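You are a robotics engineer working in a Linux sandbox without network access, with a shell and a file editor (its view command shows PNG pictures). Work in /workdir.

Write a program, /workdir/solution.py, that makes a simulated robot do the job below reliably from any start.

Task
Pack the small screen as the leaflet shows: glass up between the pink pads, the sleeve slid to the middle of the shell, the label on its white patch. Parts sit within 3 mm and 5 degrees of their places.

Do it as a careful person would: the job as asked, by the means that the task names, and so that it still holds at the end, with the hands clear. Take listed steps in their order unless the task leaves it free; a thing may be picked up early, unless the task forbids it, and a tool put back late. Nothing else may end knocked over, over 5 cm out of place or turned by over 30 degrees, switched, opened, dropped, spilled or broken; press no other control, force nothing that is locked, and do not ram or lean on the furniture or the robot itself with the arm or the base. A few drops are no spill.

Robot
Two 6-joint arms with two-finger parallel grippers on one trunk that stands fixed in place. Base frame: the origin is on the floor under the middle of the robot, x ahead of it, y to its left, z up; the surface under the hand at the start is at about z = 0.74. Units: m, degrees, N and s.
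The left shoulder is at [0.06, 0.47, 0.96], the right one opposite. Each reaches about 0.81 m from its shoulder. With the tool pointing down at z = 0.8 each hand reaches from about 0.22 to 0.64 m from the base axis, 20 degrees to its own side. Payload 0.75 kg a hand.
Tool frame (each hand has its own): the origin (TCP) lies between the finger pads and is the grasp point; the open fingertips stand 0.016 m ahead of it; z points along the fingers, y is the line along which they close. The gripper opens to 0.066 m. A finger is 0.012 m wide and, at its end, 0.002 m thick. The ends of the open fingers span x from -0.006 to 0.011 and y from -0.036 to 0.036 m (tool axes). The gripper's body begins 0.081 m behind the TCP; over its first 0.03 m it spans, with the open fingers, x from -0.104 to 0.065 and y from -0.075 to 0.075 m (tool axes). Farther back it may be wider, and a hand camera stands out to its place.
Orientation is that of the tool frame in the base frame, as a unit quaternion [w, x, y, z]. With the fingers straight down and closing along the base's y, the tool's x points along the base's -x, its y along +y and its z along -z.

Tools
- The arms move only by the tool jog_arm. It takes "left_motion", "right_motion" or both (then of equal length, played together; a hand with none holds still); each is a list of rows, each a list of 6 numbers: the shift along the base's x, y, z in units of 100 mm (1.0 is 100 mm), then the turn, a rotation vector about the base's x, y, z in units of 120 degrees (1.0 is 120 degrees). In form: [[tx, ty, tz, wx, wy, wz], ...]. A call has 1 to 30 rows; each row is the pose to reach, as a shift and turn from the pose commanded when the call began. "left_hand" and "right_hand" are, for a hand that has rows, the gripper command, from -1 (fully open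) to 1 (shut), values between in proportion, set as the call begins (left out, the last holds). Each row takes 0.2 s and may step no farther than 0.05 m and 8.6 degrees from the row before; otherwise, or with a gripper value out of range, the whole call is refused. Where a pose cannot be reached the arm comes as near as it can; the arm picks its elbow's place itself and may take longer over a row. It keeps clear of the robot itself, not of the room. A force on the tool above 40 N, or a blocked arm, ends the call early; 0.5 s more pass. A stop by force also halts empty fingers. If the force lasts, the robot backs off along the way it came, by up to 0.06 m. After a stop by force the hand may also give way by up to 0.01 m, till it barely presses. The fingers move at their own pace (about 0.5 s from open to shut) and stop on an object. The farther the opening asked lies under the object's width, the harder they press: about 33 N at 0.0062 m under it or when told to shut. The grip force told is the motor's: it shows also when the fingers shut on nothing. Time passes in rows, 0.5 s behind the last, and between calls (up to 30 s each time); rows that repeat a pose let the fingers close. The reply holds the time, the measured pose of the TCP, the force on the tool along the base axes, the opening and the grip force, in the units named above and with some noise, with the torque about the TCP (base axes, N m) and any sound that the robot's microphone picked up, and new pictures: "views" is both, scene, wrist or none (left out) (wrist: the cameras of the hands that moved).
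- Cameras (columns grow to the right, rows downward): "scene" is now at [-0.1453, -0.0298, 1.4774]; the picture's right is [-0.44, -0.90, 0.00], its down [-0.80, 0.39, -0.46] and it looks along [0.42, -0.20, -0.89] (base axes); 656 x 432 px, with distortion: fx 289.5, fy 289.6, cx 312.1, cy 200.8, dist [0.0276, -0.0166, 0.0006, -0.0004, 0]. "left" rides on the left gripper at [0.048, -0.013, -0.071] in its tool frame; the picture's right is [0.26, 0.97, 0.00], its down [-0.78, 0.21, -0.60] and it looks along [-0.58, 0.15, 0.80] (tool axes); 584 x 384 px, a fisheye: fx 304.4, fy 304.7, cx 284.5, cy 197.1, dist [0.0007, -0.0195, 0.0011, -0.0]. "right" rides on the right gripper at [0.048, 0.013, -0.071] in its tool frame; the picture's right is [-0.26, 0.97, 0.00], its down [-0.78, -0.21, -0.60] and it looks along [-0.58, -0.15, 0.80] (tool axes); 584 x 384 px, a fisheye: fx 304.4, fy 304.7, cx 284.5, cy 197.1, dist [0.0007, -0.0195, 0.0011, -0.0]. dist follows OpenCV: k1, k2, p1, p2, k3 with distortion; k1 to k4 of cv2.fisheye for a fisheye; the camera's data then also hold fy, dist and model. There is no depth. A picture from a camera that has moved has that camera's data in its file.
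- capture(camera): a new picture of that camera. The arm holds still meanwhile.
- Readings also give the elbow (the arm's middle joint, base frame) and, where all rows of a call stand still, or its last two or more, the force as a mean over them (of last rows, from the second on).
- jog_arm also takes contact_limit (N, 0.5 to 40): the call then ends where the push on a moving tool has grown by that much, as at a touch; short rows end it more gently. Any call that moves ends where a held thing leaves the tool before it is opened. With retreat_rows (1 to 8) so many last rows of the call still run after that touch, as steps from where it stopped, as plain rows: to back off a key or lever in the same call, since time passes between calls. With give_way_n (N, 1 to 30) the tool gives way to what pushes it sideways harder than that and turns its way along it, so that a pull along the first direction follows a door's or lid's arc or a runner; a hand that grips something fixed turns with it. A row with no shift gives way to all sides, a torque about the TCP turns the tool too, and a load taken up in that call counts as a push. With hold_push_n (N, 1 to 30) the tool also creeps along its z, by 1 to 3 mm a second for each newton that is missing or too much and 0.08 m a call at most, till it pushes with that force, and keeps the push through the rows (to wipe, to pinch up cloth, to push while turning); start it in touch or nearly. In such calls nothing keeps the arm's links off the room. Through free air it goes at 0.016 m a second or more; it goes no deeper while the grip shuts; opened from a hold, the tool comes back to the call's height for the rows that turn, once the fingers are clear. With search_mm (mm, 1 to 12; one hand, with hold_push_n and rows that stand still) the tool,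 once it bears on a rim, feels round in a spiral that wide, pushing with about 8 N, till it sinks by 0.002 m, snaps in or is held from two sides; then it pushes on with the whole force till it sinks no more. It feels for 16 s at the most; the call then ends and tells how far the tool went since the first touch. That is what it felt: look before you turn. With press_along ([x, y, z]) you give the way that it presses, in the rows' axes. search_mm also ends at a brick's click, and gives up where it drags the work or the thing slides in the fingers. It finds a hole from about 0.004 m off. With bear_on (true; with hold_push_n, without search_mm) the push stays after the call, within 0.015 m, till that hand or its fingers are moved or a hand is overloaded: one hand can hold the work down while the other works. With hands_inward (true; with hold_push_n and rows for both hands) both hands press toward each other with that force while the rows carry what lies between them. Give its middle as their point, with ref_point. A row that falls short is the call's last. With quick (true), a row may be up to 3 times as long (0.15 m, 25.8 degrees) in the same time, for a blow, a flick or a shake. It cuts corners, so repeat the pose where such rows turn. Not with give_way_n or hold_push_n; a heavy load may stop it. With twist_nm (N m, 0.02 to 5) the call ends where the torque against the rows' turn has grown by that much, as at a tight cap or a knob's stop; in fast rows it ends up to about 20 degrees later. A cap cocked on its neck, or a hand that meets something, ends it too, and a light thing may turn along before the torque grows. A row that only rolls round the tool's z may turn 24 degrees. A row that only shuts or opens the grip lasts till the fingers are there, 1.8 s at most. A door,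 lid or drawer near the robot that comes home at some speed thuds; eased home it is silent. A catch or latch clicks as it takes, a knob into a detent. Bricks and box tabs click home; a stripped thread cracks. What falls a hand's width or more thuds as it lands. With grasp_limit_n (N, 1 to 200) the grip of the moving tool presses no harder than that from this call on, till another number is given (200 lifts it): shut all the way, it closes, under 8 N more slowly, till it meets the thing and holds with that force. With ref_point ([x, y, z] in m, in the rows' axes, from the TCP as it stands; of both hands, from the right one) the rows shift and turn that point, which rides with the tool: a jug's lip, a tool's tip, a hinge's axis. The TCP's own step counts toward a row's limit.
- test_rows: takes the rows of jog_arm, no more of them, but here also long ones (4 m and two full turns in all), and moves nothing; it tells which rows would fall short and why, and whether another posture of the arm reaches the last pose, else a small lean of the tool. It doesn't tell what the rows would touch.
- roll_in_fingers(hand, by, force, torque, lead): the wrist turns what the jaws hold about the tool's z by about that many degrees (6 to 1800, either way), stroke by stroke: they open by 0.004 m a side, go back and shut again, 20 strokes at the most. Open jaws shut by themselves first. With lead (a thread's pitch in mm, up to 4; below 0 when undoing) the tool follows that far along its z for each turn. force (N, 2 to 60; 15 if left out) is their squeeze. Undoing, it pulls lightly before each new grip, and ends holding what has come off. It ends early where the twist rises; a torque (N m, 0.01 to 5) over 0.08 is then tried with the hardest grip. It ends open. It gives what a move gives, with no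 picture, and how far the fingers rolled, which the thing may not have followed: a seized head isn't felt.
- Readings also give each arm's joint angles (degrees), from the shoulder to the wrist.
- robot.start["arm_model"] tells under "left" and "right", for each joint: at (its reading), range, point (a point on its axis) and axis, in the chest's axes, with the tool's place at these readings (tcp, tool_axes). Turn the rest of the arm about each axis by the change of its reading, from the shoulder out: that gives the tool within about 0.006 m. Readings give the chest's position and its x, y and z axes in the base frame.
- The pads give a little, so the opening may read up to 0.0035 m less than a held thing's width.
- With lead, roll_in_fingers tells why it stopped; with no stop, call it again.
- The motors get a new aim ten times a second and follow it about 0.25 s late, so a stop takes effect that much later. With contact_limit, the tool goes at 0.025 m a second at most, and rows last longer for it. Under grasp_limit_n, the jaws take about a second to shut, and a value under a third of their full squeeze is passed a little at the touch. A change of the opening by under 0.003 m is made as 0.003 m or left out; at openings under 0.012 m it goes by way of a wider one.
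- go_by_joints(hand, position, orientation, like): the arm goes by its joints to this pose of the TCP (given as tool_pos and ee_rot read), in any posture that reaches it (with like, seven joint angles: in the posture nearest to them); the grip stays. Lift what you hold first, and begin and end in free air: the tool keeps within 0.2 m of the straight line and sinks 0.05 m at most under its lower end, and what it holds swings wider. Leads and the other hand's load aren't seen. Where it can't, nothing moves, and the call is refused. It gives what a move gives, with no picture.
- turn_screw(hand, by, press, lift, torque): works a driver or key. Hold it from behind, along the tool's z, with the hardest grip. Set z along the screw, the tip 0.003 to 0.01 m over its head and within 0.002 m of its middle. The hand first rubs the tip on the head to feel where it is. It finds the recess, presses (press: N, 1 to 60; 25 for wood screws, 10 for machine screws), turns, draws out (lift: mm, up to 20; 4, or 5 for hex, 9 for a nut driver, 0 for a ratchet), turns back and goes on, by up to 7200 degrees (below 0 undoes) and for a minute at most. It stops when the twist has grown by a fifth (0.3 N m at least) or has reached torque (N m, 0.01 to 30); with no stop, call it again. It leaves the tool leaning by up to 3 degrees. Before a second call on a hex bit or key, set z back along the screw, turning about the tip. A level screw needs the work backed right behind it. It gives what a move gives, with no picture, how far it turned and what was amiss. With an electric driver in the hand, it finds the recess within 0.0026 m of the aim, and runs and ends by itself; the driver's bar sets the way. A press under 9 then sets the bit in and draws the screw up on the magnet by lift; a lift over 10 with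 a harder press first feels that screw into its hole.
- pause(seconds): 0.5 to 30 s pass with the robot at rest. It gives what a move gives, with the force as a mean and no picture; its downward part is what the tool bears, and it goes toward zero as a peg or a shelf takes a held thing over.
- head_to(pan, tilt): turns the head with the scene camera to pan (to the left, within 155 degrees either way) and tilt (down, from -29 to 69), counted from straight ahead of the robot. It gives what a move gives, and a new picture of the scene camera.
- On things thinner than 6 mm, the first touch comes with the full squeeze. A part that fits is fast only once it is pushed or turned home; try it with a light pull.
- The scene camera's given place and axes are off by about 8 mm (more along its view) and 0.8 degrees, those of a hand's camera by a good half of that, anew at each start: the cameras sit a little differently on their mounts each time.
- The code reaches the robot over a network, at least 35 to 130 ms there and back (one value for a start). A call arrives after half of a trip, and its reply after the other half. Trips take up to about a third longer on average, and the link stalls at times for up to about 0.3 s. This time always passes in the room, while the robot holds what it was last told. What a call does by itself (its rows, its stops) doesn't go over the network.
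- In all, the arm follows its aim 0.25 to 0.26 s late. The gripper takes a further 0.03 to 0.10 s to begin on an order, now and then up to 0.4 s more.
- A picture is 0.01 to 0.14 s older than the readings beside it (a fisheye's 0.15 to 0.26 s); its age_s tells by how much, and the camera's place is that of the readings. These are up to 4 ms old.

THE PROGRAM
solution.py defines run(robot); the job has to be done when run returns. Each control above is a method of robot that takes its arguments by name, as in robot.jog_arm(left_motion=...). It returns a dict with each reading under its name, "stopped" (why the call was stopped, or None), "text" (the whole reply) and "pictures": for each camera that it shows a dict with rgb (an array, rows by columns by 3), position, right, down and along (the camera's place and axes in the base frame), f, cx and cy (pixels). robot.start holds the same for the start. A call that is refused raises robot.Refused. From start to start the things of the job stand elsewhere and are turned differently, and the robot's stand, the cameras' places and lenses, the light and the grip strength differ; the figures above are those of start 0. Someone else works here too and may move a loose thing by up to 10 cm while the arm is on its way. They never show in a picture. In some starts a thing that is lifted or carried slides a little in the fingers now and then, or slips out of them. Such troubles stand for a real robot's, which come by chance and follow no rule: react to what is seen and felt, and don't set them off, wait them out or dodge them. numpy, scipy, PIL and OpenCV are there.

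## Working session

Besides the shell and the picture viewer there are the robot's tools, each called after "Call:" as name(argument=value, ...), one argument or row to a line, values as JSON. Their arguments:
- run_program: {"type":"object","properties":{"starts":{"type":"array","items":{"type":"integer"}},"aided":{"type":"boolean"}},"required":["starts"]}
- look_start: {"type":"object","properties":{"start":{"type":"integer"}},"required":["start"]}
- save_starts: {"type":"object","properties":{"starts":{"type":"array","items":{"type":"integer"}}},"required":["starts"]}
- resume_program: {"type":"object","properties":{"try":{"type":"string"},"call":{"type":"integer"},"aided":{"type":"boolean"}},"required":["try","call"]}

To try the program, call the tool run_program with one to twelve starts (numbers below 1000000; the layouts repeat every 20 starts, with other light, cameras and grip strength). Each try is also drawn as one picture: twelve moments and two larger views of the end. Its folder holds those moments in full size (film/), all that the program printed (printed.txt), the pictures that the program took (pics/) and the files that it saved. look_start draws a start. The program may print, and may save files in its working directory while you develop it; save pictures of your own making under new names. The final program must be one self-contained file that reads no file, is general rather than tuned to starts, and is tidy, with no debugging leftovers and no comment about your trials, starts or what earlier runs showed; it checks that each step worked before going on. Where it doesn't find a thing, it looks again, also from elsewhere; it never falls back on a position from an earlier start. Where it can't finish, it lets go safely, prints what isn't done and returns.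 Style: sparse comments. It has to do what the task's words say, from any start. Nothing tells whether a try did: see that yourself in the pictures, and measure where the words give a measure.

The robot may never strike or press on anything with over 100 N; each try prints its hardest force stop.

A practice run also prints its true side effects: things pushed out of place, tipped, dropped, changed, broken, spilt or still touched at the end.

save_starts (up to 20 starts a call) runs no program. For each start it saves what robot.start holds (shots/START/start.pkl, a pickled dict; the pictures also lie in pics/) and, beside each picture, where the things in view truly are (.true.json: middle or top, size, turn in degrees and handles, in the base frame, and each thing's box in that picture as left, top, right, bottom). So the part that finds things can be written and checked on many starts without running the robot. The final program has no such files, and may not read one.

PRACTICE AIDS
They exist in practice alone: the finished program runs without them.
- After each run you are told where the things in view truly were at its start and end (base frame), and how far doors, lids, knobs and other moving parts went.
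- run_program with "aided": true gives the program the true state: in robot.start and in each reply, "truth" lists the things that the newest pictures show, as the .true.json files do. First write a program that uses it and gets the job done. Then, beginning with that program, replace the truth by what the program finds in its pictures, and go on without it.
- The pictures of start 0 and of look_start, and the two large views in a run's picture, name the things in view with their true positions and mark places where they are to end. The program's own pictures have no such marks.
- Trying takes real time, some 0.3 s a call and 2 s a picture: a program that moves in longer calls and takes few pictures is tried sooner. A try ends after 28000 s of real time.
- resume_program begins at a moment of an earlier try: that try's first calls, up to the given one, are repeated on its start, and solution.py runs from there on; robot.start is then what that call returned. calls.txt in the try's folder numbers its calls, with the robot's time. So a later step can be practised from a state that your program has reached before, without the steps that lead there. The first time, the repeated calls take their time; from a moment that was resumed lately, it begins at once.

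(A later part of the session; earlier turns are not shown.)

```bash
cd /workdir; cat src/p2_vision.py
```

```text
# ---------------------------------------------------------------- pictures

LIGHT, MAGENTA, RED, BLUE = np.array([[1 / 3, 1 / 3, 1 / 3], [0.5, -1, 0.5], [1, -1, 0], [-1, 0, 1]])
# For the colours inside and outside an edge: the channel that falls across it, and the least fall.
EDGES = {(GREY, GROUND): (MAGENTA, 3.5), (PINK, GROUND): (RED, 12), (DARK, GROUND): (-LIGHT, 10),
         (BLACK, GROUND): (-LIGHT, 5), (NAVY, GROUND): (-LIGHT, 5), (NAVY, BLACK): (BLUE, 3.5),
         (WHITE, DARK): (LIGHT, 25), (LINER, DARK): (LIGHT, 25), (WHITE, GROUND): (LIGHT, 15), (WHITE, LINER): (BLUE, 9)}


def ramp(x, low, high):
    return np.clip((x - low) / (high - low), 0, 1)


class View:
    """A picture, its lens, and its camera's pose in the base frame."""

    def __init__(self, picture):
        self.image = cv2.GaussianBlur(np.asarray(picture["rgb"], np.float32), (0, 0), 0.7)
        self.focal = np.array([picture["f"], picture.get("fy", picture["f"])])
        self.centre = np.array([picture["cx"], picture["cy"]])
        self.fisheye = picture.get("model") == "fisheye"
        self.angles = np.linspace(0, 1.5 if self.fisheye else 1.02, 1500)
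        r = self.angles if self.fisheye else np.tan(self.angles)
        terms = list(picture.get("dist", []))[:4 if self.fisheye else 2]
        self.radii = r * (1 + sum(k * r ** (2 * i + 2) for i, k in enumerate(terms)))
        u, _, vt = np.linalg.svd(np.c_[picture["right"], picture["down"], picture["along"]])
        self.pose = shift(*picture["position"])
        self.pose[:3, :3] = u @ vt
        self.blockers = []
        self._colours = None

    def pixels(self, points):
        off_axis = np.arctan2(norm(points[..., :2], axis=-1), points[..., 2])
        radius = np.interp(off_axis, self.angles, self.radii, right=FAR)
        return unit(points[..., :2]) * radius[..., None] * self.focal + self.centre

    def rays(self, pixels):
        plane = (pixels - self.centre) / self.focal
        off_axis = np.interp(norm(plane, axis=-1), self.radii, self.angles)[..., None]
        return np.concatenate([unit(plane) * np.sin(off_axis), np.cos(off_axis)], -1)

    def within(self, pixels, margin=4):
        height, width = self.image.shape[:2]
        inside = (pixels > margin).all(-1) & (pixels < [width - 1 - margin, height - 1 - margin]).all(-1)
        return inside & (norm(pixels - self.centre, axis=-1) < 285) if self.fisheye else inside

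    def sample(self, pixels, image=None):
        u, v = np.moveaxis(pixels.astype(np.float32), -1, 0)
        return cv2.remap(self.image if image is None else image, u, v, cv2.INTER_LINEAR,
                         borderMode=cv2.BORDER_REPLICATE)

    def sees(self, points):
        """Which points (camera frame) lie in the picture with no known body before them."""
        seen = self.within(self.pixels(points))
        for body, T in self.blockers:
            seen[seen] = body.cast(T, unit(points[seen]))[0] > norm(points[seen], axis=-1) - MM
        return seen

    def colour(self, name):
        """How well each pixel fits a colour, judged against the green of the table."""
        if self._colours is None:
            logs = np.log(self.image + 8)
            green, lit = -(logs @ MAGENTA), self.image[..., 1] > 45
            level = np.percentile(cv2.blur(green, (7, 7))[lit], 96) if lit.any() else 0.2
            table = lit & (cv2.blur(green, (7, 7)) > 0.65 * level)
            base = np.median(logs[table], 0) if table.any() else np.log([100, 125, 110])
            logs = logs - base
            light, red = logs @ LIGHT, logs @ RED
            grey = logs @ MAGENTA / max(-(base @ MAGENTA), 0.1)
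            yellow = -(logs @ BLUE)
            pink = ramp(red, 0.25, 0.42) * ramp(grey, 1.2, 1.7) * ramp(yellow, 0.9, 0.7) * ramp(light, -0.6, -0.4)
            table = ramp(grey, 0.6, 0.35) * ramp(light, -0.9, -0.6) * ramp(yellow, 0.3, 0.2)
            bright = ramp(light, 0.1, 0.3) * (1 - pink)
            self._colours = {
                "pink": pink, "table": table, "bright": bright,
                "dark": ramp(light, 0.1, -0.1) * (1 - table) * (1 - pink),
                "black": ramp(light, -0.65, -1.0),
                "navy": ramp(-yellow, 0.08, 0.2) * ramp(light, -0.2, -0.5),
                "grey": ramp(grey, 0.4, 0.65) * ramp(light, -0.35, -0.1) * (1 - pink)}
            self._colours = {k: v.astype(np.float32) for k, v in self._colours.items()}
        return self._colours[name]

    def share(self, name, points):
        """The share of the visible points (camera frame) that show a colour, and how many are visible."""
        points = points[self.sees(points)]
        if not len(points):
            return 0.0, 0
        return float(self.sample(self.pixels(points)[None], self.colour(name)).mean()), len(points)


def find_edges(view, pixels, normals, channels, least, reach):
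    """Where the channels fall most along the normals, within reach pixels, and whether they fall enough."""
    steps = np.arange(-reach - 2, reach + 2.01, 0.5)
    across = pixels[:, None] + steps[:, None] * normals[:, None]
    along = (normals[:, ::-1] * [-1, 1])[:, None]
    profile = sum(view.sample(across + k * along) for k in (-1, 0, 1)) / 3
    change = profile[:, :-6] - profile[:, 6:]
    fall = np.einsum("nsc,nc->ns", change, channels)
    peak = (fall[:, 1:-1] >= fall[:, 2:]) & (fall[:, 1:-1] > fall[:, :-2])
    k = (fall[:, 1:-1] * peak * np.exp(-0.5 * (steps[4:-4] / reach) ** 2)).argmax(1)
    rows = np.arange(len(k))
    found = peak[rows, k] & (fall[rows, k + 1] > least)
    # Hue is blurred in these pictures, so the exact place comes from the whole change of colour.
    steep = np.einsum("nsc,nc->ns", profile[:, :-2] - profile[:, 2:], change[rows, k + 1])
    k = k + 1 + steep[rows[:, None], k[:, None] + np.arange(1, 6)].argmax(1)
    before, at, after = steep[rows, k - 1], steep[rows, k], steep[rows, k + 1]
    offset = steps[k + 1] + np.clip(0.25 * (before - after) / np.minimum(before - 2 * at + after, -1e-6), -0.3, 0.3)
    return pixels + np.where(found, offset, 0)[:, None] * normals, found


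def outline(view, body, T):
    """The body's visible colour edges: points, pixels, outward normals, channels and least falls."""
    seen = carry(T, body.points)
    pixels, depth = view.pixels(seen), norm(seen, axis=1)
    normals = unit(view.pixels(carry(T, body.points + 0.1 * MM * body.tangents)) - pixels)[:, ::-1] * [-1, 1]
    keep = view.within(pixels) & (body.cast(T, unit(seen))[0] > depth - MM)
    points, pixels, normals, depth = body.points[keep], pixels[keep], normals[keep], depth[keep]
    far_a, a, b, far_b = (body.cast(T, view.rays(pixels + k * normals))[1] for k in (-1.5, -0.15, 0.15, 1.5))
    pairs = list(zip(np.maximum(a, b), np.minimum(a, b)))
    keep = (far_a == a) & (far_b == b) & np.array([pair in EDGES for pair in pairs], bool)
    for other, there in view.blockers:
        for k in (-3, 3):
            behind = other.cast(there, view.rays(pixels + k * normals))[0]
            keep &= behind > np.where(np.maximum(a, b) == GREY, FAR - 1, depth - MM)
    normals = np.where((a < b)[:, None], -normals, normals)
    rules = [EDGES[pair] for pair, kept in zip(pairs, keep) if kept]
    return (points[keep], pixels[keep], normals[keep],
            np.array([r[0] for r in rules]).reshape(-1, 3), np.array([r[1] for r in rules]))


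def slide_search(view, body, T, reach, swing):
    """The pose near T, slid and turned in its own plane, whose outline has most edges under it."""
    points, _, normals, channels, least = outline(view, body, T)
    if len(points) < 12:
        return T
    pixel = norm(T[:3, 3]) / view.focal[0]
    step = max(2.5 * pixel, reach / 16)
    grid = np.mgrid[-reach:reach + step / 2:step, -reach:reach + step / 2:step, 0:1].reshape(3, -1).T
    side = normals * max(2.5, step / pixel)
    best, best_score = T, -np.inf
    for yaw in np.arange(-swing, swing + 1, 3):
        pixels = view.pixels(carry(T, carry(turn("z", yaw), points) + grid[:, None]))
        fall = ((view.sample(pixels - side) - view.sample(pixels + side)) * channels).sum(-1) / least
        score = (np.clip(fall, -0.5, 2) * view.within(pixels)).sum(1)
        if score.max() > best_score:
            best, best_score = T @ shift(*grid[score.argmax()]) @ turn("z", yaw), score.max()
    return best


class Fit:
    """A body's pose in a camera's frame, fitted to the edges near a guess with the given covariance."""

    def __init__(self, view, body, guess, spread, reaches=(7, 5, 3, 2, 2)):
        self.T, self.good, self.quality, self.count = guess, False, 0.0, 0
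        prior = inv(spread)
        for reach in reaches:
            points, pixels, normals, channels, least = outline(view, body, self.T)
            if len(points) < 12:
                return
            edges, found = find_edges(view, pixels, normals, channels, least, reach)
            for _ in range(3):
                miss, J = slopes(lambda x: ((view.pixels(carry(self.T @ from_twist(x), points)) - edges)
                                            * normals).sum(1), 6)
                weight = found / ((0.25 * reach) ** 2 + miss ** 2)
                self.information = J.T @ (J * weight[:, None])
                pull = J.T @ (weight * miss)
                off = to_twist(inv(guess) @ self.T)
                self.T = self.T @ from_twist(-np.linalg.solve(self.information + prior, pull + prior @ off))
            close = np.maximum(1, 0.45 * MM * view.focal[0] / norm(carry(self.T, points), axis=1))
            self.pixels, self.hits = pixels, found & (np.abs(miss) < close)
            self.quality, self.count = self.hits.mean(), len(points)
        self.good = self.quality > 0.65 and self.count > 30
        # The step that the edges alone would still ask for, free of the prior's pull.
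        self.rest = -np.linalg.solve(self.information + 0.01 * prior, pull)


def spread_of(x, y, z, tilt, yaw):
    return np.diag(np.array([x * MM, y * MM, z * MM, tilt * DEG, tilt * DEG, yaw * DEG]) ** 2)


# A look is a height and zones: colours, weight, outer and inner rectangle (x0, x1, y0, y1 in mm).
def centred(half_x, half_y):
    return -half_x, half_x, -half_y, half_y


LOOKS = {
    "pad": (0.012, [(("pink",), 1, centred(46, 22), None), (("pink",), -0.8, centred(62, 38), centred(53, 29))]),
    "screen": (0.012, [(("black", "navy"), 1, centred(46, 22), None),
                       (("black", "navy"), -0.8, centred(60, 36), centred(53, 29)),
                       (("pink", "table"), -0.6, centred(46, 22), None)]),
    "shell": (0.008, [(("grey",), 1, centred(52, 23), None), (("table",), 0.7, centred(75, 47), centred(65, 37))]),
    "loaded": (0.010, [(("grey", "pink", "black", "navy"), 0.6, centred(52, 23), None),
                       (("grey",), 0.5, centred(56, 28), centred(50, 25)),
                       (("table",), 0.7, centred(75, 47), centred(65, 37))]),
    "sleeve": (SLEEVE_H, [(("bright",), 0.8, centred(26, 15), None), (("dark",), 1, centred(46, 28), centred(33, 21)),
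                          (("table",), 0.4, centred(72, 54), centred(62, 44))]),
    "block": (BLOCK_H, [(("bright",), 1, centred(29, 29), None), (("bright",), 0.3, (-50, -36, -10, 10), None),
                        (("bright",), -0.8, centred(48, 48), centred(37, 37)),
                        (("dark",), 0.15, centred(48, 48), centred(35, 35))]),
    "rest": (0.008, [(("dark", "pink"), 1, centred(60, 140), None),
                     (("table",), 0.6, centred(90, 170), centred(74, 154))]),
    "leaflet": (0.0, [(("grey",), 1, (8, 90, -200, 200), None), (("table",), 1, (-40, -10, -200, 200), None),
                      (("table",), 0.5, (0, 40, -290, 290), (-10, 50, -240, 240))]),
}


def candidates(view, look, area, count=1, yaws=range(0, 180, 6), cell=2.5 * MM):
    """The best places for a look in the picture, seen from above: (score, x, y, yaw)."""
    height, zones = LOOKS[look]
    half = int(max(np.hypot(*np.abs(z[2]).reshape(2, 2).max(1)) for z in zones) * MM / cell) + 1
    xs = np.arange(area[0] - half * cell, area[1] + half * cell, cell)
    ys = np.arange(area[2] - half * cell, area[3] + half * cell, cell)
    ground = np.stack(np.meshgrid(xs, ys, [TABLE_Z + height], indexing="ij"), -1)[:, :, 0]
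    seen = carry(inv(view.pose), ground)
    pixels, known = view.pixels(seen), view.sees(seen) & (norm(seen, axis=-1) < (0.45 if view.fisheye else 2))
    maps = [(2 * view.sample(pixels, np.max([view.colour(c) for c in z[0]], 0)) - 1) * known for z in zones]
    kernel = np.stack(np.mgrid[-half:half + 1, -half:half + 1], -1) * cell / MM
    scores = []
    for yaw in yaws:
        x, y = np.moveaxis(kernel @ turn("z", yaw)[:2, :2], -1, 0)
        total = 0
        for (_, weight, *rectangles), image in zip(zones, maps):
            outer, inner = (np.zeros(x.shape, bool) if r is None else (x > r[0]) & (x < r[1]) & (y > r[2]) & (y < r[3])
                            for r in rectangles)
            mask = (outer & ~inner).astype(np.float32)
            total = total + cv2.matchTemplate(image.astype(np.float32), mask, cv2.TM_CCORR) * weight / mask.sum()
        scores.append(total / sum(abs(z[1]) for z in zones))
    best, best_yaw = np.max(scores, 0), np.argmax(scores, 0)
    xs, ys, found = xs[half:-half], ys[half:-half], []
    for _ in range(count):
        i, j = np.unravel_index(best.argmax(), best.shape)
        found.append((float(best[i, j]), xs[i], ys[j], yaws[best_yaw[i, j]]))
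        best[np.hypot(xs[:, None] - xs[i], ys - ys[j]) < 0.04] = -1
    return found


# Straight outline edges of a finger (mm, y from its gripping face): tip, far side, back.
FINGER_EDGES = (((6.2, 0, 16.03), (0.6, 0, 15.61), 6, 1), ((-2.83, 0.41, 11.38), (-21.85, 5.72, -40.96), 25, 1),
                ((9.12, 3.15, 12.97), (16.37, 19.0, -23.24), 25, -1))


def fit_mount(shots, nominal):
    """The camera's pose in the tool frame, from its views of the fingers: [(view, opening)]."""
    points = np.vstack([np.linspace(a, b, n) for a, b, n, _ in FINGER_EDGES]) * MM
    tangents = np.vstack([[unit(np.subtract(b, a))] * n for a, b, n, _ in FINGER_EDGES]) * 0.1 * MM
    outward = np.concatenate([[side * sign] * n for side in (1, -1) for _, _, n, sign in FINGER_EDGES])

    def edges_of(view, width, mount, offset=0):
        one = points + offset + [0, width / 2, 0]
        return view.pixels(carry(inv(mount), np.vstack([one, one * [1, -1, 1]])))

    def normals_of(view, width, mount):
        ahead = edges_of(view, width, mount, tangents) - edges_of(view, width, mount)
        return unit(ahead)[:, ::-1] * [-1, 1] * outward[:, None]

    def contrast(mount):
        view, width = shots[0]
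        pixels = edges_of(view, width, mount)[None]
        return np.minimum((view.sample(pixels + side) - view.sample(pixels - side)) @ LIGHT, 30).sum()

    side = 4 * normals_of(*shots[0], nominal)
    grid = np.mgrid[-10:11:2, -10:11:2, -18:19:3].reshape(3, -1).T * MM
    mount = max((nominal @ shift(*d) for d in grid), key=contrast)
    prior = inv(spread_of(3, 3, 6.5, 0.3, 0.3))
    for reach in (10, 6, 4, 2, 2):
        marks = []
        for view, width in shots:
            pixels, normals = edges_of(view, width, mount), normals_of(view, width, mount)
            edges, found = find_edges(view, pixels, normals, np.tile(-LIGHT, (len(pixels), 1)), 16, reach)
            marks.append((edges, normals, found & view.within(pixels)))
        found = np.concatenate([m[2] for m in marks])
        for _ in range(3):
            miss, J = slopes(lambda x: np.concatenate([((edges_of(*shot, mount @ from_twist(x)) - m[0]) * m[1]).sum(1)
                                                       for shot, m in zip(shots, marks)]), 6)
            weight = found / ((0.2 * reach) ** 2 + miss ** 2)
            pull = J.T @ (weight * miss) + prior @ to_twist(inv(nominal) @ mount)
            mount = mount @ from_twist(-np.linalg.solve(J.T @ (J * weight[:, None]) + prior, pull))
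    return mount, (found & (np.abs(miss) < 0.7)).mean()
```

```bash
cd /workdir; cat src/p3_arm.py src/p4_world.py
```

```text
# ---------------------------------------------------------------- arms

LINKS = [shift(), shift(0.0595, 0, 0.3), shift(z=0.2), shift(z=0.1), shift(z=0.1047), shift(z=0.095)]
LOWEST, HIGHEST = np.array([[-150, -100, 30, -130, 12, -170], [150, 67, 170, 130, 122, 170]])
SIGNS = {"left": np.array([-1, 1, 1, -1, 1, -1]), "right": np.ones(6)}
DOWN = turn("y", 180)
# An arm's errors: joint offsets, height, the tool's seat, and a rest that changes with posture.
ERRORS = np.r_[2, 0.8, 0.8, 2.5, 2, 2, 1.5 * MM, [MM] * 3, [0.3 * DEG] * 3, [0.6 * MM] * 3, [0.15 * DEG] * 3]
POSTURAL = slice(13, 19)


def chain(base, q):
    frames = [base]
    for axis, angle, link in zip("zyyzyz", q, LINKS):
        frames.append(frames[-1] @ turn(axis, angle) @ link)
    return frames


def solve(base, T):
    """The joint angles for a tool pose, elbow up; None beyond reach."""
    upper, kink, fore = np.hypot(0.0595, 0.3), np.arctan2(0.0595, 0.3), 0.3
    x, y, z = carry(inv(base) @ T, [0, 0, -0.1997])
    cosine = (x * x + y * y + z * z - upper ** 2 - fore ** 2) / (2 * upper * fore)
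    if abs(cosine) > 1:
        return None
    bend = np.arccos(cosine)
    lean = np.arctan2(np.hypot(x, y), z) - np.arctan2(fore * np.sin(bend), upper + fore * cosine)
    q = np.array([np.arctan2(y, x), lean - kink, bend + kink]) / DEG
    R = (turn("z", q[0]) @ turn("y", q[1] + q[2])).T[:3, :3] @ T[:3, :3]
    return np.r_[q, np.array([np.arctan2(R[1, 2], R[0, 2]), np.arccos(R[2, 2]), np.arctan2(R[2, 1], -R[2, 0])]) / DEG]


def sag_and_friction(q):
    """By how many degrees a joint's command has to lead it: always, and in the sense of its motion."""
    radius = chain(np.eye(4), [0, *q[1:4]])[-1][0, 3]
    return np.array([0, 0.28 - 3.1 * radius, -0.56, 0, 0, 0]), np.array([0.28, 0.19 + radius, 0.4, 0.11, 0.2, 0.22])


def gap_between(A, B):
    """Distance and angle (degrees) between two poses."""
    twist = to_twist(inv(A) @ B)
    return norm(twist[:3]), norm(twist[3:]) / DEG


class Arm:
    """One arm. Its poses are those of the point between the fingertips, where it truly is."""

    def __init__(self, robot, side):
        self.robot, self.side = robot, side
        self.base = shift(*np.add(robot.start["chest position"], robot.start["arm_model"][side]["point"][1]))
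        self.errors = np.zeros(len(ERRORS))
        self.read(robot.start)
        self.given_mount = inv(self.reading) @ View(robot.start["pictures"][side]).pose
        self.mount, self.pictures = self.given_mount, 0
        self.held, self.grip, self.last_look = None, np.eye(4), self.pose
        # Rows count from the commanded pose, which only an absolute move makes known.
        self.command = self.reading
        self.read(robot.go_by_joints(hand=side, position=list(robot.start[side + "_tool_pos"]),
                                     orientation=list(robot.start[side + "_ee_rot"])))

    def read(self, reply):
        side = self.side
        q = np.delete(reply[side + "_joint angles"], 2) * SIGNS[side]
        self.reading = chain(self.base, q)[-1]
        self.reading[:3, 3] = reply[side + "_tool_pos"]
        self.q = solve(self.base, self.reading)
        self.width, self.squeeze = reply[side + "_width"], reply[side + "_grip_force"]

    def seat(self, errors):
        return from_twist(errors[7:13]) @ from_twist(errors[POSTURAL]) @ TIP

    def pose_at(self, q, errors=None):
        errors = self.errors if errors is None else errors
        return chain(shift(z=errors[6]) @ self.base, q + errors[:6])[-1] @ self.seat(errors)

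    @property
    def pose(self):
        return self.pose_at(self.q)

    @property
    def camera(self):
        return inv(TIP) @ self.mount

    def angles_for(self, T):
        q = solve(shift(z=self.errors[6]) @ self.base, T @ inv(self.seat(self.errors)))
        return None if q is None else q - self.errors[:6]

    def ease(self, T):
        """The degrees that the joints have to spare at a pose."""
        q = self.angles_for(T)
        return -np.inf if q is None else np.minimum(q - LOWEST, HIGHEST - q).min()

    def picture(self):
        view = View(self.robot.capture(camera=self.side)["pictures"][self.side])
        if self.pictures < 4:
            self.pictures += 1
            self.given_mount = blend(self.given_mount, inv(self.reading) @ view.pose, 1 / (self.pictures + 1))
        self.q = solve(self.base, view.pose @ inv(self.given_mount))
        view.pose = self.pose @ self.camera
        return view

    def play(self, commands, **options):
        """Sends joint commands as rows of tool poses."""
        poses = [chain(self.base, q)[-1] for q in commands]
        rows = [[*(T - self.command)[:3, 3] * 10, *to_twist(T @ inv(self.command))[3:] / DEG / 120] for T in poses]
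        reply = self.robot.jog_arm(**{self.side + "_motion": np.array(rows).tolist()}, **options)
        self.read(reply)
        stopped = reply["stopped"] or ("out of reach" if "out of reach" in reply["text"] else None)
        self.command = self.reading if stopped else poses[-1]
        if stopped:
            raise Trouble(f"the {self.side} arm was stopped: {stopped}")

    def follow(self, path, **options):
        """Runs through joint angles. A joint that need not move keeps its command."""
        commands, before = [solve(self.base, self.command)], self.q
        for q in path:
            sag, friction = sag_and_friction(q)
            moved = np.abs(q - before) > 0.06
            command = np.where(moved, q + sag + 0.9 * friction * np.sign(q - before), commands[-1])
            distance, angle = gap_between(chain(self.base, commands[-1])[-1], chain(self.base, command)[-1])
            commands += list(np.linspace(commands[-1], command, 2 + int(max(distance / 0.045, angle / 7.5)))[1:])
            before = np.where(moved, q, before)
        for i in range(1, len(commands), 20):
            self.play(commands[i:i + 20], **options)

    def line(self, start, goal, pace):
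        """Joint angles along a straight line of the fingertips, or None."""
        a, b = self.angles_for(start), self.angles_for(goal)
        if a is None or b is None:
            return None
        swing = max(np.abs(b - a).max(), gap_between(start, goal)[1])
        count = int(np.ceil(1.5 * max(gap_between(start, goal)[0] / pace, swing / min(6.5, pace * 400), 0.1)))
        path = []
        for s in np.linspace(0, 1, count + 1)[1:]:
            s = s * s * (3 - 2 * s)
            T = self.pose_at(a + s * (b - a))
            T[:3, 3] = (start + s * (goal - start))[:3, 3]
            path.append(self.angles_for(T))
        return None if any(q is None for q in path) else path

    def go(self, goal, pace=0.02):
        path = self.line(self.pose, goal, pace)
        if path is None:
            raise Trouble(f"the {self.side} arm cannot reach")
        self.follow(path + path[-1:] * 2)

    def relaxed(self):
        """The command that leaves no joint straining against its friction."""
        return self.q + sag_and_friction(self.q)[0]

    def levers(self, point=(0, 0, 0)):
        """How a point of the hand moves for each degree of the three big joints."""
        return slopes(lambda d: carry(self.pose_at(self.q + np.r_[d, 0, 0, 0]), point), 3)[1]

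    def nudge(self, miss):
        """Moves joints by a little. The wrist goes in jerks, so it rests unless it is asked to move."""
        command, relaxed, friction = solve(self.base, self.command), self.relaxed(), sag_and_friction(self.q)[1]
        slack = np.maximum(0.75 * friction - np.sign(miss) * (command - relaxed), 0)
        command = command + 0.75 * miss + np.sign(miss) * slack
        command[3:] = np.where(miss[3:] == 0, relaxed[3:], command[3:])
        self.play([command] * 2)

    def settle(self, goal, within, point=(0, 0, 0), axes=np.eye(3)):
        """Creeps in free air until a point of the hand is in place, within limits (mm) along the axes."""
        limits = np.multiply(within, MM)
        for attempt in range(25):
            wrist = np.r_[(self.angles_for(goal) - self.q)[3:5], to_twist(inv(self.pose) @ goal)[5] / DEG]
            wrist[np.abs(wrist) < np.multiply((0.9, 0.9, 0.25), 1 if attempt < 8 else 3)] = 0
            off = inv(axes) @ (carry(goal, point) - carry(self.pose, point))
            if wrist.any():
                self.nudge(np.r_[0, 0, 0, wrist])
            elif (np.abs(off) > limits).any():
                miss = np.linalg.solve(self.levers(point), axes @ np.where(np.abs(off) > limits / 2, off, 0))
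                self.nudge(np.r_[np.where(np.abs(miss) > 0.025, miss, 0), 0, 0, 0])
            else:
                return

    def sink_to(self, height):
        """Lowers the fingertips by the shoulder alone, which keeps them on a smooth arc."""
        shoulder = np.arange(6) == 1
        for _ in range(4):
            depth = self.pose[2, 3] - height
            if depth < 0.6 * MM:
                return
            (sag, friction), count = sag_and_friction(self.q), int(depth / (1.5 * MM)) + 1
            start = np.where(shoulder, np.maximum(solve(self.base, self.command), self.q + sag + 0.7 * friction),
                             self.relaxed())
            step = shoulder * -max(0.7 * depth, depth - 1.5 * MM) / self.levers()[2, 1]
            self.play([start + step * min(1, (i + 1) / count) for i in range(min(count + 1, 30))])

    def open_to(self, width, force=None):
        options = {self.side + "_hand": 1 - 2 * width / OPEN, **({"grasp_limit_n": force} if force else {})}
        self.play([self.relaxed()] * (8 if force else 3), **options)


# ---------------------------------------------------------------- what is known of the room

TABLE_AREA = (0.17, 0.72, -0.62, 0.6)
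KINDS = {"rest": REST, "pad": PAD, "screen": SCREEN, "shell": SHELL, "sleeve": SLEEVE, "block": BLOCK, "label": LABEL}


class Thing:
    def __init__(self, name, kind, slot):
        self.name, self.look, self.slot = name, kind, slot
        self.kind = self.body = KINDS[kind]
        self.thin = kind in ("pad", "screen")
        self.pose = self.home = None

    def spread(self, place, yaw):
        return spread_of(place, place, *((8, 6) if self.thin else (0.1, 0.05)), yaw)


class World:
    """A Kalman filter over both arms' errors and the things' poses, and moves that keep clear of them."""

    def __init__(self, robot):
        self.robot = robot
        self.left, self.right = self.arms = [Arm(robot, side) for side in ("left", "right")]
        size = len(ERRORS)
        for i, arm in enumerate(self.arms):
            arm.slot = np.arange(size) + i * size
        names = ("rest", "block", "first pad", "second pad", "screen", "shell", "sleeve", "label")
        self.things = {name: Thing(name, name.split()[-1], np.arange(6) + 2 * size + 6 * i)
                       for i, name in enumerate(names)}
        self.cov = np.diag(np.r_[ERRORS, ERRORS, np.ones(6 * len(names))] ** 2)
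        self.fixed = [(TRUNK, np.eye(4))]

    def put(self, thing, pose, spread):
        thing.pose = pose
        self.cov[thing.slot] = self.cov[:, thing.slot] = 0
        self.cov[np.ix_(thing.slot, thing.slot)] = spread

    def let_go(self, arm, by=2):
        """What a hand held stays where the hand believed it to be."""
        thing, arm.held = arm.held, None
        pose = arm.pose @ arm.grip
        _, H = slopes(lambda x: to_twist(inv(pose) @ arm.pose_at(arm.q, arm.errors + x) @ arm.grip), len(ERRORS))
        if not thing.thin:
            pose, H[2:5] = flat(*pose[:2, 3], yaw_of(pose)), 0
        cross = H @ self.cov[arm.slot]
        self.cov[thing.slot], self.cov[:, thing.slot] = cross, cross.T
        self.cov[np.ix_(thing.slot, thing.slot)] = cross[:, arm.slot] @ H.T + thing.spread(by, by)
        thing.pose, thing.body = pose, PAD if thing.kind is PAD else thing.body

    def loosen(self, thing, by):
        """Allows for a thing having slid by so many millimetres and degrees."""
        self.cov[np.ix_(thing.slot, thing.slot)] += spread_of(by, by, 0, 0, by)

    def lying(self, *but):
        return [t for t in self.things.values()
                if t.pose is not None and t not in but and all(t is not arm.held for arm in self.arms)]

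    def other(self, arm):
        return self.left if arm is self.right else self.right

    def scenery(self, *but):
        return self.fixed + [(t.body, t.pose) for t in self.lying(*but)]

    def bodies(self, arm, *but):
        """Everything with a known shape, apart from an arm and what it holds."""
        found = self.scenery(*but)
        for other in self.arms:
            if other is not arm:
                found.append((hand_body(round(other.width / MM)), other.pose))
                if other.held and other.held not in but:
                    found.append((other.held.body, other.pose @ other.grip))
        return found

    # ------------------------------------------------------------ seeing

    def picture(self, arm):
        distance, angle = gap_between(arm.last_look, arm.pose)
        kept, slot = np.exp(-distance / 0.15 - angle / 60), arm.slot[POSTURAL]
        arm.errors[POSTURAL] *= kept
        self.cov[slot] *= kept
        self.cov[:, slot] *= kept
        self.cov[slot, slot] += (1 - kept ** 2) * ERRORS[POSTURAL] ** 2
        arm.last_look = arm.pose
        return arm.picture()

    def aim(self, view, arm, thing):
        """Prepares a view for looking at one thing: its camera's pose and what stands in the way."""
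        view.pose = arm.pose @ arm.camera
        bodies = self.bodies(arm, thing) + [(finger_shade(round(arm.width / MM)), arm.pose @ inv(TIP))]
        if arm.held and arm.held is not thing:
            bodies.append((arm.held.body, arm.pose @ arm.grip))
        view.blockers = [(body, inv(view.pose) @ T) for body, T in bodies]

    def relative(self, arm, thing, x):
        camera = arm.pose_at(arm.q, arm.errors + x[:-6]) @ arm.camera
        return inv(camera) @ thing.pose @ from_twist(x[-6:])

    def expect(self, arm, thing):
        """A thing's pose in the camera, and how uncertain that is."""
        slots = np.r_[arm.slot, thing.slot]
        guess = self.relative(arm, thing, np.zeros(len(slots)))
        _, H = slopes(lambda x: to_twist(inv(guess) @ self.relative(arm, thing, x)), len(slots))
        return guess, H @ self.cov[np.ix_(slots, slots)] @ H.T

    def absorb(self, arm, thing, fit, limit=np.inf):
        """Takes a fit into the filter, unless it disagrees with it beyond the limit."""
        slots, measured = np.r_[arm.slot, thing.slot], fit.T @ from_twist(fit.rest)
        ray = inv(measured)[:3, 3]
        noise = 4 * inv(fit.information + inv(spread_of(300, 300, 300, 100, 100))) + spread_of(0.1, 0.1, 0.1, 0.15, 0.1)
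        noise[:3, :3] += 0.003 ** 2 * np.outer(ray, ray)
        x = np.zeros(len(self.cov))
        for _ in range(3):
            miss, H = slopes(lambda d: to_twist(inv(measured) @ self.relative(arm, thing, x[slots] + d)), len(slots))
            S = H @ self.cov[np.ix_(slots, slots)] @ H.T + noise
            gain, news = self.cov[:, slots] @ H.T @ inv(S), H @ x[slots] - miss
            x = gain @ news
        self.surprise = news @ inv(S) @ news
        if self.surprise > limit:
            return False
        self.cov -= gain @ S @ gain.T
        self.cov = (self.cov + self.cov.T) / 2
        for each in self.arms:
            each.errors = each.errors + x[each.slot]
        for each in self.things.values():
            if each.pose is not None:
                each.pose = each.pose @ from_twist(x[each.slot])
        return True

    def track(self, view, arm, thing, least):
        """Measures a thing where it is expected."""
        guess, spread = self.expect(arm, thing)
        if np.sqrt(spread[0, 0] + spread[1, 1]) > 10 * MM:
            return False
        spread = 4 * spread + spread_of(1, 1, 0.5, 0.5, 1)
        if spread[0, 0] + spread[1, 1] > (3 * MM) ** 2:
            guess = slide_search(view, thing.body, guess, 10 * MM, 6)
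        fit = Fit(view, thing.body, guess, spread)
        return fit.good and fit.quality > least and self.absorb(arm, thing, fit, 40)

    def track_load(self, view, arm):
        """Measures how a thing sits between the fingers, where it may have slid and swung."""
        self.aim(view, arm, arm.held)
        body, guess = arm.held.body, inv(view.pose) @ arm.pose @ arm.grip
        spread = np.diag(np.r_[np.array([3, 0.6, 3]) * MM, np.array([1, 4, 1]) * DEG] ** 2)
        fits = []
        for drop, swing in itertools.product((0, 4), (0, 8, -8, 16, -16)):
            start = guess @ shift(z=-drop * MM) @ turn("y", swing)
            fits.append(Fit(view, body, slide_search(view, body, start, 10 * MM, 0) if swing else start, spread,
                            (12, 8, 5, 3, 2, 2)))
            if fits[-1].good and fits[-1].quality > 0.92:
                break
        fit = max(fits, key=lambda f: f.good * f.quality)
        if fit.good:
            arm.grip = inv(arm.pose) @ view.pose @ fit.T
        return fit.good

    def places(self, view, thing, area, least):
        """Where in an area the picture looks like the thing, and no twin of it is known to be."""
        yaws = range(-90, 91, 6) if thing.look == "block" else range(0, 180, 6)
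        twins = [t.pose[:2, 3] for t in self.lying(thing) if t.look == thing.look]
        return [flat(x, y, yaw, TABLE_Z + thing.thin * 0.01)
                for score, x, y, yaw in candidates(view, thing.look, area, 3, yaws)
                if score > least and all(norm(twin - (x, y)) > 0.045 for twin in twins)]

    def search(self, view, arm, thing):
        """Looks for a thing anywhere in the picture."""
        x, y = carry(view.pose, [0, 0, 0.15])[:2]
        for pose in self.places(view, thing, (x - 0.22, x + 0.22, y - 0.22, y + 0.22), 0.45):
            if thing.pose is not None and thing.look != "block" and pose[:2, 0] @ thing.pose[:2, 0] < 0:
                pose = pose @ HALF_TURN
            guess = slide_search(view, thing.body, inv(view.pose) @ pose, 10 * MM, 6)
            fit = Fit(view, thing.body, guess, spread_of(8, 8, 8, 5, 6), (9, 7, 5, 3, 2, 2))
            if fit.good:
                if thing.pose is not None and self.absorb(arm, thing, fit, 25):
                    return True
                self.put(thing, pose, thing.spread(50, 20))
                return self.absorb(arm, thing, fit)
        return False

    def look(self, arm, *wanted):
        """Takes a picture and measures what it shows. Tells whether the wanted things were among it."""
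        view, missing = self.picture(arm), []
        if arm.held in wanted and not self.track_load(view, arm):
            missing.append(arm.held)
        for thing in self.lying(*wanted) + [t for t in wanted if t is not arm.held]:
            self.aim(view, arm, thing)
            if thing.pose is not None:
                middle = carry(inv(view.pose), thing.pose[:3, 3])
                near = norm(middle) < 0.3 and view.within(view.pixels(middle), -60)
                if (near or thing in wanted) and self.track(view, arm, thing, 0.65 if thing in wanted else 0.85):
                    continue
            if thing in wanted and not self.search(view, arm, thing):
                missing.append(thing)
        return not missing

    def refine(self, arm, thing):
        """Measures a hand's load against the little that shows of a thing under it."""
        view = self.picture(arm)
        self.track_load(view, arm)
        self.aim(view, arm, thing)
        guess, spread = self.expect(arm, thing)
        fit = Fit(view, thing.body, guess, 4 * spread + spread_of(1, 1, 0.3, 0.2, 0.3), (5, 3, 2, 2))
        return fit.quality > 0.7 and self.absorb(arm, thing, fit, 25)

    def calibrate(self, arm):
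        """Finds the camera's seat from the fingers in its pictures."""
        for yaw in (0, 40, -40):
            arm.go(self.parking(arm) @ turn("z", yaw), 0.04)
            shots = []
            for width in (0.045, 0.02, OPEN):
                arm.open_to(width)
                shots.insert(0, (arm.picture(), arm.width))
            mount, quality = fit_mount(shots, arm.given_mount)
            if quality > 0.7:
                arm.mount = mount
                return
        raise Trouble(f"the {arm.side} camera does not show its fingers")

    # ------------------------------------------------------------ moving

    @staticmethod
    def parking(arm):
        return shift(0.27, 0, 0.01) @ arm.base @ DOWN

    def room(self, arm, T, width=None, but=(), bodies=None):
        """The clearance that a hand, with its load, has to spare at a pose."""
        hand = hand_body(round((arm.width if width is None else width) / MM))
        local = np.vstack([hand.points, hand.corners])
        need = np.minimum(0.1 * norm(local * [1, 0, 1], axis=1) - 0.5 * MM, 0.01)
        if arm.held and arm.held not in but:
            load = carry(arm.grip, arm.held.body.points[::3])
            local, need = np.vstack([local, load]), np.r_[need, np.full(len(load), 4 * MM)]
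        points = carry(T, local)
        spare = min((points[:, 2] - TABLE_Z - need).min() + 1.5 * MM, 0.66 - np.abs(points[:, 1]).max())
        for body, there in self.bodies(arm, *but) if bodies is None else bodies:
            if body.distance(there, T[:3, 3]) < 0.28:
                spare = min(spare, (body.distance(there, points) - need).min(), hand.distance(T, carry(there, body.corners)).min())
        return spare

    def travel(self, arm, goal, pace=0.04):
        """Goes up as far as needed, across, and down."""
        start = arm.pose
        for height in TABLE_Z + np.array([0.0, 0.02, 0.032, 0.05, 0.075, 0.11, 0.16, 0.22]):
            ends = [shift(z=max(height - T[2, 3], 0)) @ T for T in (start, goal)]
            path = arm.line(*ends, 0.025)
            if path and all(self.room(arm, T) > 3 * MM and arm.ease(T) > -4 for T in [ends[0], *map(arm.pose_at, path)]):
                for T in ends + [goal]:
                    if max(np.multiply(gap_between(arm.pose, T), (1 / MM, 4))) > 3:
                        arm.go(T, pace)
                return
        raise Trouble(f"the {arm.side} arm has no free way")

    def park(self, arm):
        self.travel(arm, self.parking(arm))

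    def viewpoint(self, arm, point, height, yaw):
        """A pose in reach, near the given yaw, from which a point is seen between the fingers."""
        outward = np.arctan2(*(point - arm.base[:3, 3])[1::-1]) / DEG
        for lean, swing in itertools.product((0, 15, 30, 45), (0, 30, -30, 60, -60, 90, -90)):
            T = (shift(*point) @ turn("z", outward) @ turn("y", -lean) @ turn("z", yaw + swing - outward)
                 @ shift(-0.35 * height, 0, height) @ DOWN)
            if arm.ease(T) > 4 and self.room(arm, T) > 0.015:
                return T
        return None

    def view_from(self, arm, point, height, yaw, *wanted):
        self.park(self.other(arm))
        T = self.viewpoint(arm, point, height, yaw)
        if T is None:
            return False
        self.travel(arm, T)
        return self.look(arm, *wanted)

    def nearest_arm(self, T):
        return min(self.arms, key=lambda arm: norm((T - arm.base)[:2, 3]))

    def survey(self, *wanted):
        """Rough places of things, from the head's camera."""
        for arm in self.arms:
            if not arm.held:
                self.park(arm)
        view = View(self.robot.head_to(pan=0, tilt=52)["pictures"]["scene"])
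        view.blockers = [(body, inv(view.pose) @ T) for body, T in self.bodies(None, *self.things.values())]
        if len(self.fixed) == 1:
            score, x, y, yaw = candidates(view, "leaflet", (0.4, 0.76, -0.4, 0.4), 1, range(-72, 73, 4), 5 * MM)[0]
            if score > 0.6:
                self.fixed.append((LEAFLET, flat(x, y, yaw)))
                view.blockers.append((LEAFLET, inv(view.pose) @ flat(x, y, yaw)))
        for thing in wanted:
            thing.pose = None
        for thing in wanted:
            for pose in self.places(view, thing, TABLE_AREA, 0.64)[:1]:
                self.put(thing, pose, thing.spread(20, 6))

    def find(self, thing, by=None):
        """Measures a thing from above: where it was, around there, then wherever it may be."""
        for attempt in range(2):
            if thing.pose is not None:
                arm, point = by or self.nearest_arm(thing.pose), thing.pose[:3, 3].copy()
                for height, yaw in ((0.11, 0), (0.18, 50), (0.18, -50)):
                    if self.view_from(arm, point, height, yaw, thing):
                        return
            self.survey(thing)
        for x, y in itertools.product((0.26, 0.45), np.arange(-0.5, 0.55, 0.2)):
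            if self.view_from(self.nearest_arm(shift(x, y)), np.array([x, y, TABLE_Z]), 0.2, 0, thing):
                return
        raise Trouble(f"the {thing.name} is nowhere to be seen")
```

```bash
cd /workdir; cat src/p5_task.py src/p6_job.py
```

```text
# ---------------------------------------------------------------- handling

# For gripping a thing by its long sides: its width, the squeeze, the fingertips' height, places along it.
GRIPS = {PAD: (0.044, 3, -2.3 * MM, (3,)), SCREEN: (0.049, 10, -2.3 * MM, (3,)),
         SHELL: (0.056, 10, 4 * MM, (26, -26)), SLEEVE: (0.059, 6, 4 * MM, (10, -20))}


def side_grasp(along, height, lean, flip=0):
    """A pose of the fingertips on a thing; along counts toward the camera, as does a positive lean."""
    return turn("z", flip) @ shift(-along * MM, 0, height + 4 * MM * abs(np.sin(lean * DEG))) @ turn("y", -lean) @ DOWN


def side_grasps(thing):
    _, _, height, places = GRIPS[thing.kind]
    height = max(height, TABLE_Z + 0.3 * MM - thing.pose[2, 3])
    return [side_grasp(along, height, lean, flip)
            for along in places for lean in (0, 10, -10, 20, -20, 30, -30) for flip in (0, 180)]


class Handler(World):
    """Picking things up and setting them down."""

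    def suits(self, arm, T, width, but, margin):
        """Whether a hand has reach and room at a pose, and reach above it."""
        return (min(arm.ease(T), arm.ease(shift(z=0.03) @ T)) > margin
                and self.room(arm, T, width, bodies=self.scenery(*but)) > 0)

    def plan_move(self, thing, goal, but=(), arms=None, margin=1):
        """An arm, a grasp and a goal (the one given or its half turn) that suit both ends of a move."""
        for arm, grasp in itertools.product(arms or sorted(self.arms, key=lambda a: a is not self.nearest_arm(thing.pose)),
                                            side_grasps(thing)):
            if self.suits(arm, thing.pose @ grasp, OPEN, (thing,), margin):
                for there in (goal, goal @ HALF_TURN):
                    if self.suits(arm, there @ grasp, OPEN, (thing, *but), margin):
                        return arm, grasp, there
        return None

    def confirm(self, arm, thing, *also):
        """Measures a thing again, which has to be about where it was."""
        before = thing.pose
        if not self.look(arm, thing, *also) or (gap_between(before, thing.pose) > np.array([0.015, 12])).any():
            raise Trouble(f"the {thing.name} is not where it was")

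    @staticmethod
    def descend(arm, goal, within):
        """Comes down to a pose, the last of the way on the shoulder's arc."""
        way = arm.levers()[:, 1]
        above = shift(*way * 3 * MM / way[2]) @ goal
        arm.go(above, 0.006)
        arm.settle(above, (within, within, 2), axes=np.c_[np.eye(3)[:, :2], unit(way)])
        arm.sink_to(goal[2, 3])

    def clasp(self, arm, thing, grasp):
        width, force = GRIPS[thing.kind][:2]
        arm.open_to(OPEN)
        for height in (0.05, 0.025):
            self.travel(arm, shift(z=height) @ thing.pose @ grasp)
            self.confirm(arm, thing)
        self.descend(arm, thing.pose @ grasp, 1.5)
        arm.open_to(0, force)
        if abs(arm.width - width) > 5 * MM:
            raise Trouble(f"the {thing.name} is not between the fingers")

    def take(self, arm, thing, grasp):
        self.park(self.other(arm))
        self.clasp(arm, thing, grasp)
        seat = inv(thing.pose) @ arm.pose
        seat[1, 3] = 0
        arm.held, arm.grip, thing.home = thing, inv(seat), thing.pose
        if thing.kind is PAD:
            thing.body = pad_body(arm.width)

    def release(self, arm, width):
        self.let_go(arm)
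        arm.open_to(width)
        arm.go(shift(z=0.03) @ arm.pose, 0.008)

    def set_down(self, arm, goal):
        thing = arm.held
        self.travel(arm, shift(z=0.012) @ goal @ inv(arm.grip), 0.025)
        self.look(arm, thing)
        self.descend(arm, shift(z=0.3 * MM) @ goal @ inv(arm.grip), 1)
        self.release(arm, OPEN)

    def move(self, thing, goal):
        """Carries a thing to a place on the table."""
        plan = self.plan_move(thing, goal)
        if plan is None:
            raise Trouble(f"no hand can move the {thing.name}")
        arm, grasp, goal = plan
        self.take(arm, thing, grasp)
        self.set_down(arm, goal)
        self.confirm(arm, thing)

    def clear_hands(self):
        """Puts back what the hands still hold, and lifts them clear."""
        for arm in self.arms:
            if arm.held and arm.held.kind in GRIPS and arm.width > GRIPS[arm.held.kind][0] - 5 * MM:
                self.set_down(arm, arm.held.home)
            elif arm.held and arm.held.kind in GRIPS:
                self.let_go(arm, 50)
            if not arm.held and arm.width < OPEN - 2 * MM:
                arm.open_to(OPEN)
            if arm.pose[2, 3] < TABLE_Z + 0.025:
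                arm.go(shift(z=0.04) @ arm.pose, 0.008)


# ---------------------------------------------------------------- the job

POCKET_HALF, DIP = 49.8 * MM, 5
LANE = shift(SHELL_HALF + SLEEVE_HALF + 0.012)
PUSH_WIDTH = 0.026
PINCHED = 11 * MM


def pinch(slope, swing, flip):
    """The fingers' pose on a strip that leaves them along x, sloping down; they come at it from aside by swing."""
    return turn("y", 90 + slope) @ turn("x", swing) @ turn("z", flip)


class Job(Handler):
    def __init__(self, robot):
        super().__init__(robot)
        self.rest, self.block, first, second, screen, self.shell, self.sleeve, self.label = self.things.values()
        self.parts, self.level, self.spot = [first, screen, second], FLOOR, None

    def get_ready(self):
        for arm in self.arms:
            self.calibrate(arm)
        self.survey(self.rest, self.block, *self.parts, self.shell, self.sleeve)
        for arm in self.arms:
            self.find(self.shell, arm)
        for thing in (self.sleeve, self.block, self.rest):
            self.find(thing)

    # ------------------------------------------------------------ where to work

    def is_free(self, T, half, *but):
        """Whether a strip of table as wide as the open fingers is free."""
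        points = carry(T, np.mgrid[-half:half:9j, -0.04:0.04:5j, 0.003:0.003:1j].reshape(3, -1).T)
        return points[:, 0].min() > TABLE_AREA[0] and all(body.distance(there, points).min() > 0.012
                                                          for body, there in self.scenery(*but))

    def facing(self, T):
        """The pose, or its half turn, that points from the left arm toward the right."""
        return T if T[1, 0] < 0 else T @ HALF_TURN

    def can_work_at(self, spot):
        lane = spot @ LANE
        return (self.is_free(spot, SHELL_HALF + 0.01, self.shell) and self.is_free(lane, SHELL_HALF, self.shell, self.sleeve)
                and self.suits(self.left, spot @ side_grasp(3, FLOOR + MM, DIP), OPEN, (self.shell,), 5)
                and self.plan_slide(lane, self.left, LANE[0, 3], 5) is not None
                and self.plan_move(self.sleeve, lane, (self.shell,), margin=3) is not None)

    def arrange(self):
        """Brings the shell to where both hands can work on it, in line with the left arm."""
        def bearing(x, y):
            return np.arctan2(y - self.left.base[1, 3], x - self.left.base[0, 3]) / DEG

        here = self.facing(self.shell.pose)
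        if self.spot is not None and (gap_between(self.spot, here) < np.array([0.012, 6])).all():
            return
        if abs(yaw_of(here) - bearing(*here[:2, 3])) < 25 and self.can_work_at(here):
            self.spot = here
            return
        spots = sorted(itertools.product(np.arange(0.24, 0.45, 0.02), np.arange(-0.13, 0.16, 0.02), (0, -10, 10, -20)),
                       key=lambda s: np.hypot(s[0] - 0.28, s[1] - 0.01) + 0.004 * abs(s[2]))
        for x, y, swing in spots:
            spot = flat(x, y, bearing(x, y) + swing)
            if self.can_work_at(spot) and self.plan_move(self.shell, spot):
                self.spot = spot
                return self.move(self.shell, spot)
        raise Trouble("there is no room to work in")

    # ------------------------------------------------------------ pads and screen

    def is_seated(self, part):
        x, y, z = (inv(self.shell.pose) @ part.pose)[:3, 3]
        note('seat', sv(inv(self.shell.pose @ shift(z=self.level)) @ part.pose))
        return np.hypot(x, y) < 2.5 * MM and abs(z - self.level) < 1.8 * MM and tilt_of(part.pose) < 2

    def insert(self, arm, part, there):
        """The end that leads on the shoulder's arc goes in first and draws the shell into line."""
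        shell = self.shell
        facing = inv(shell.pose @ shift(z=self.level)) @ there
        inward = np.sign((arm.base - there)[:2, 3] @ there[:2, 0])
        end = shift(inward * 49 * MM)

        def over(height, inside):
            low_end = shell.pose @ facing @ shift(inward * (POCKET_HALF - inside), 0, SHELL_H + height)
            return low_end @ turn("y", inward * DIP) @ inv(end) @ inv(arm.grip)

        self.travel(arm, over(0.01, 0) @ shift(y=0.028 * np.sign(arm.mount[1, 3])), 0.025)
        self.confirm(arm, shell, part)
        arm.go(over(0.007, 0), 0.008)
        for attempt in range(3):
            self.refine(arm, shell)
            point = (arm.grip @ end)[:3, 3]
            way = arm.levers(point)[:, 1]
            gate = shift(*way * 2 * MM / way[2]) @ over(0, 1.8 * MM)
            if attempt == 0:
                arm.go(gate, 0.005)
            note('gate', sv(inv(shell.pose @ facing) @ arm.pose @ arm.grip @ end))
            arm.settle(gate, (0.8, 0.25, 1) if attempt else (2, 1, 1.5), point, np.c_[shell.pose[:3, :2], unit(way)])
        note('gate', sv(inv(shell.pose @ facing) @ arm.pose @ arm.grip @ end))
        arm.sink_to(TABLE_Z + self.level + max(MM, arm.pose[2, 3] - carry(arm.pose, point)[2] - 0.5 * MM))
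        note('down', sv(inv(shell.pose @ facing) @ arm.pose @ arm.grip))
        self.loosen(shell, 3)
        self.release(arm, 0.06)

    def load(self, part):
        """Lays a pad or the screen into the shell."""
        self.find(self.shell)
        if norm((part.pose - self.shell.pose)[:2, 3]) > 0.08:
            self.arrange()
        self.find(self.shell, self.left)
        self.find(part)
        if not self.is_seated(part):
            plan = self.plan_move(part, self.shell.pose @ shift(z=self.level), (self.shell,), self.arms)
            if plan is None:
                raise Trouble(f"no hand can bring the {part.name} to the shell")
            arm, grasp, there = plan
            self.take(arm, part, grasp)
            self.insert(arm, part, there)
            if not (self.look(arm, part, self.shell) and self.is_seated(part)):
                raise Trouble(f"the {part.name} does not lie in the shell")
        self.level += SCREEN_H if part.kind is SCREEN else PAD_H
        part.pose, self.shell.body, self.shell.look = None, shell_body(self.level), "loaded"

    # ------------------------------------------------------------ sleeve

    def plan_slide(self, lane, pusher, distance, margin=0):
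        """How one hand holds the sleeve while the other pushes the shell along the lane's x into it."""
        holder, both = self.other(pusher), (self.shell, self.sleeve)
        holds = [side_grasp(22 * np.sign(lean), 4 * MM, lean, 180 * (lean > 0)) for lean in (-20, -30, -40, 35, 45)]
        pushes = [side_grasp(SHELL_HALF / MM + 5.5, 3.5 * MM, lean) for lean in (20, 10, 0, 30)]
        pushes += [side_grasp(-SHELL_HALF / MM - 4.5, 3.5 * MM, lean, 180) for lean in (-25, -15, -35)]
        for push, hold in itertools.product(pushes, holds):
            if (self.suits(holder, lane @ hold, OPEN, both, margin)
                    and all(self.suits(pusher, lane @ shift(-d) @ push, PUSH_WIDTH, both, margin) for d in (0, distance + 0.01))
                    and self.room(pusher, lane @ push, PUSH_WIDTH, bodies=[(hand_body(66), lane @ hold)]) > 3 * MM):
                return hold, push
        return None

    def slide(self):
        shell, sleeve = self.shell, self.sleeve
        self.find(sleeve)
        self.find(shell)
        self.arrange()
        self.move(sleeve, self.facing(shell.pose) @ LANE)
        pusher, holder = self.left, self.right
        lane = self.facing(sleeve.pose)
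        hold, push = self.plan_slide(lane, pusher, LANE[0, 3])
        self.clasp(holder, sleeve, inv(sleeve.pose) @ lane @ hold)
        self.loosen(sleeve, 1)
        pusher.open_to(PUSH_WIDTH)
        self.travel(pusher, shift(z=0.05) @ self.facing(shell.pose) @ shift(0.03) @ push)
        self.look(pusher, shell, sleeve)
        start = self.facing(shell.pose) @ shift(-6 * MM) @ push
        note('lane', sv(inv(self.facing(sleeve.pose)) @ self.facing(shell.pose)))
        self.travel(pusher, shift(z=0.02) @ start)
        self.look(pusher, shell)
        self.descend(pusher, self.facing(shell.pose) @ shift(-6 * MM) @ push, 1)
        for d in (105, 90, 70, 45, 25, 10, 4, 0):
            goal = self.facing(sleeve.pose) @ shift(-d * MM) @ push
            pusher.go(goal, 0.004)
            shell.pose = self.facing(sleeve.pose) @ shift((inv(self.facing(sleeve.pose)) @ pusher.pose @ inv(push))[0, 3])
            note('push', d, sv(inv(self.facing(sleeve.pose)) @ pusher.pose @ inv(push)), 'holder', sv(holder.pose), holder.width)
            self.loosen(shell, 1)
            self.look(pusher, sleeve)
        holder.picture()
        pusher.go(self.facing(sleeve.pose) @ shift(-0.01, 0, 0.03) @ push)
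        self.park(pusher)
        holder.open_to(OPEN)
        holder.go(shift(z=0.04) @ holder.pose)
        self.find(sleeve)

    def attempt(self, step, *args):
        """Does a step, and begins it anew when it goes wrong."""
        for tries_left in range(5, -1, -1):
            try:
                self.clear_hands()
                return step(*args)
            except Trouble as trouble:
                note('TROUBLE', trouble)
                if not tries_left:
                    raise
```

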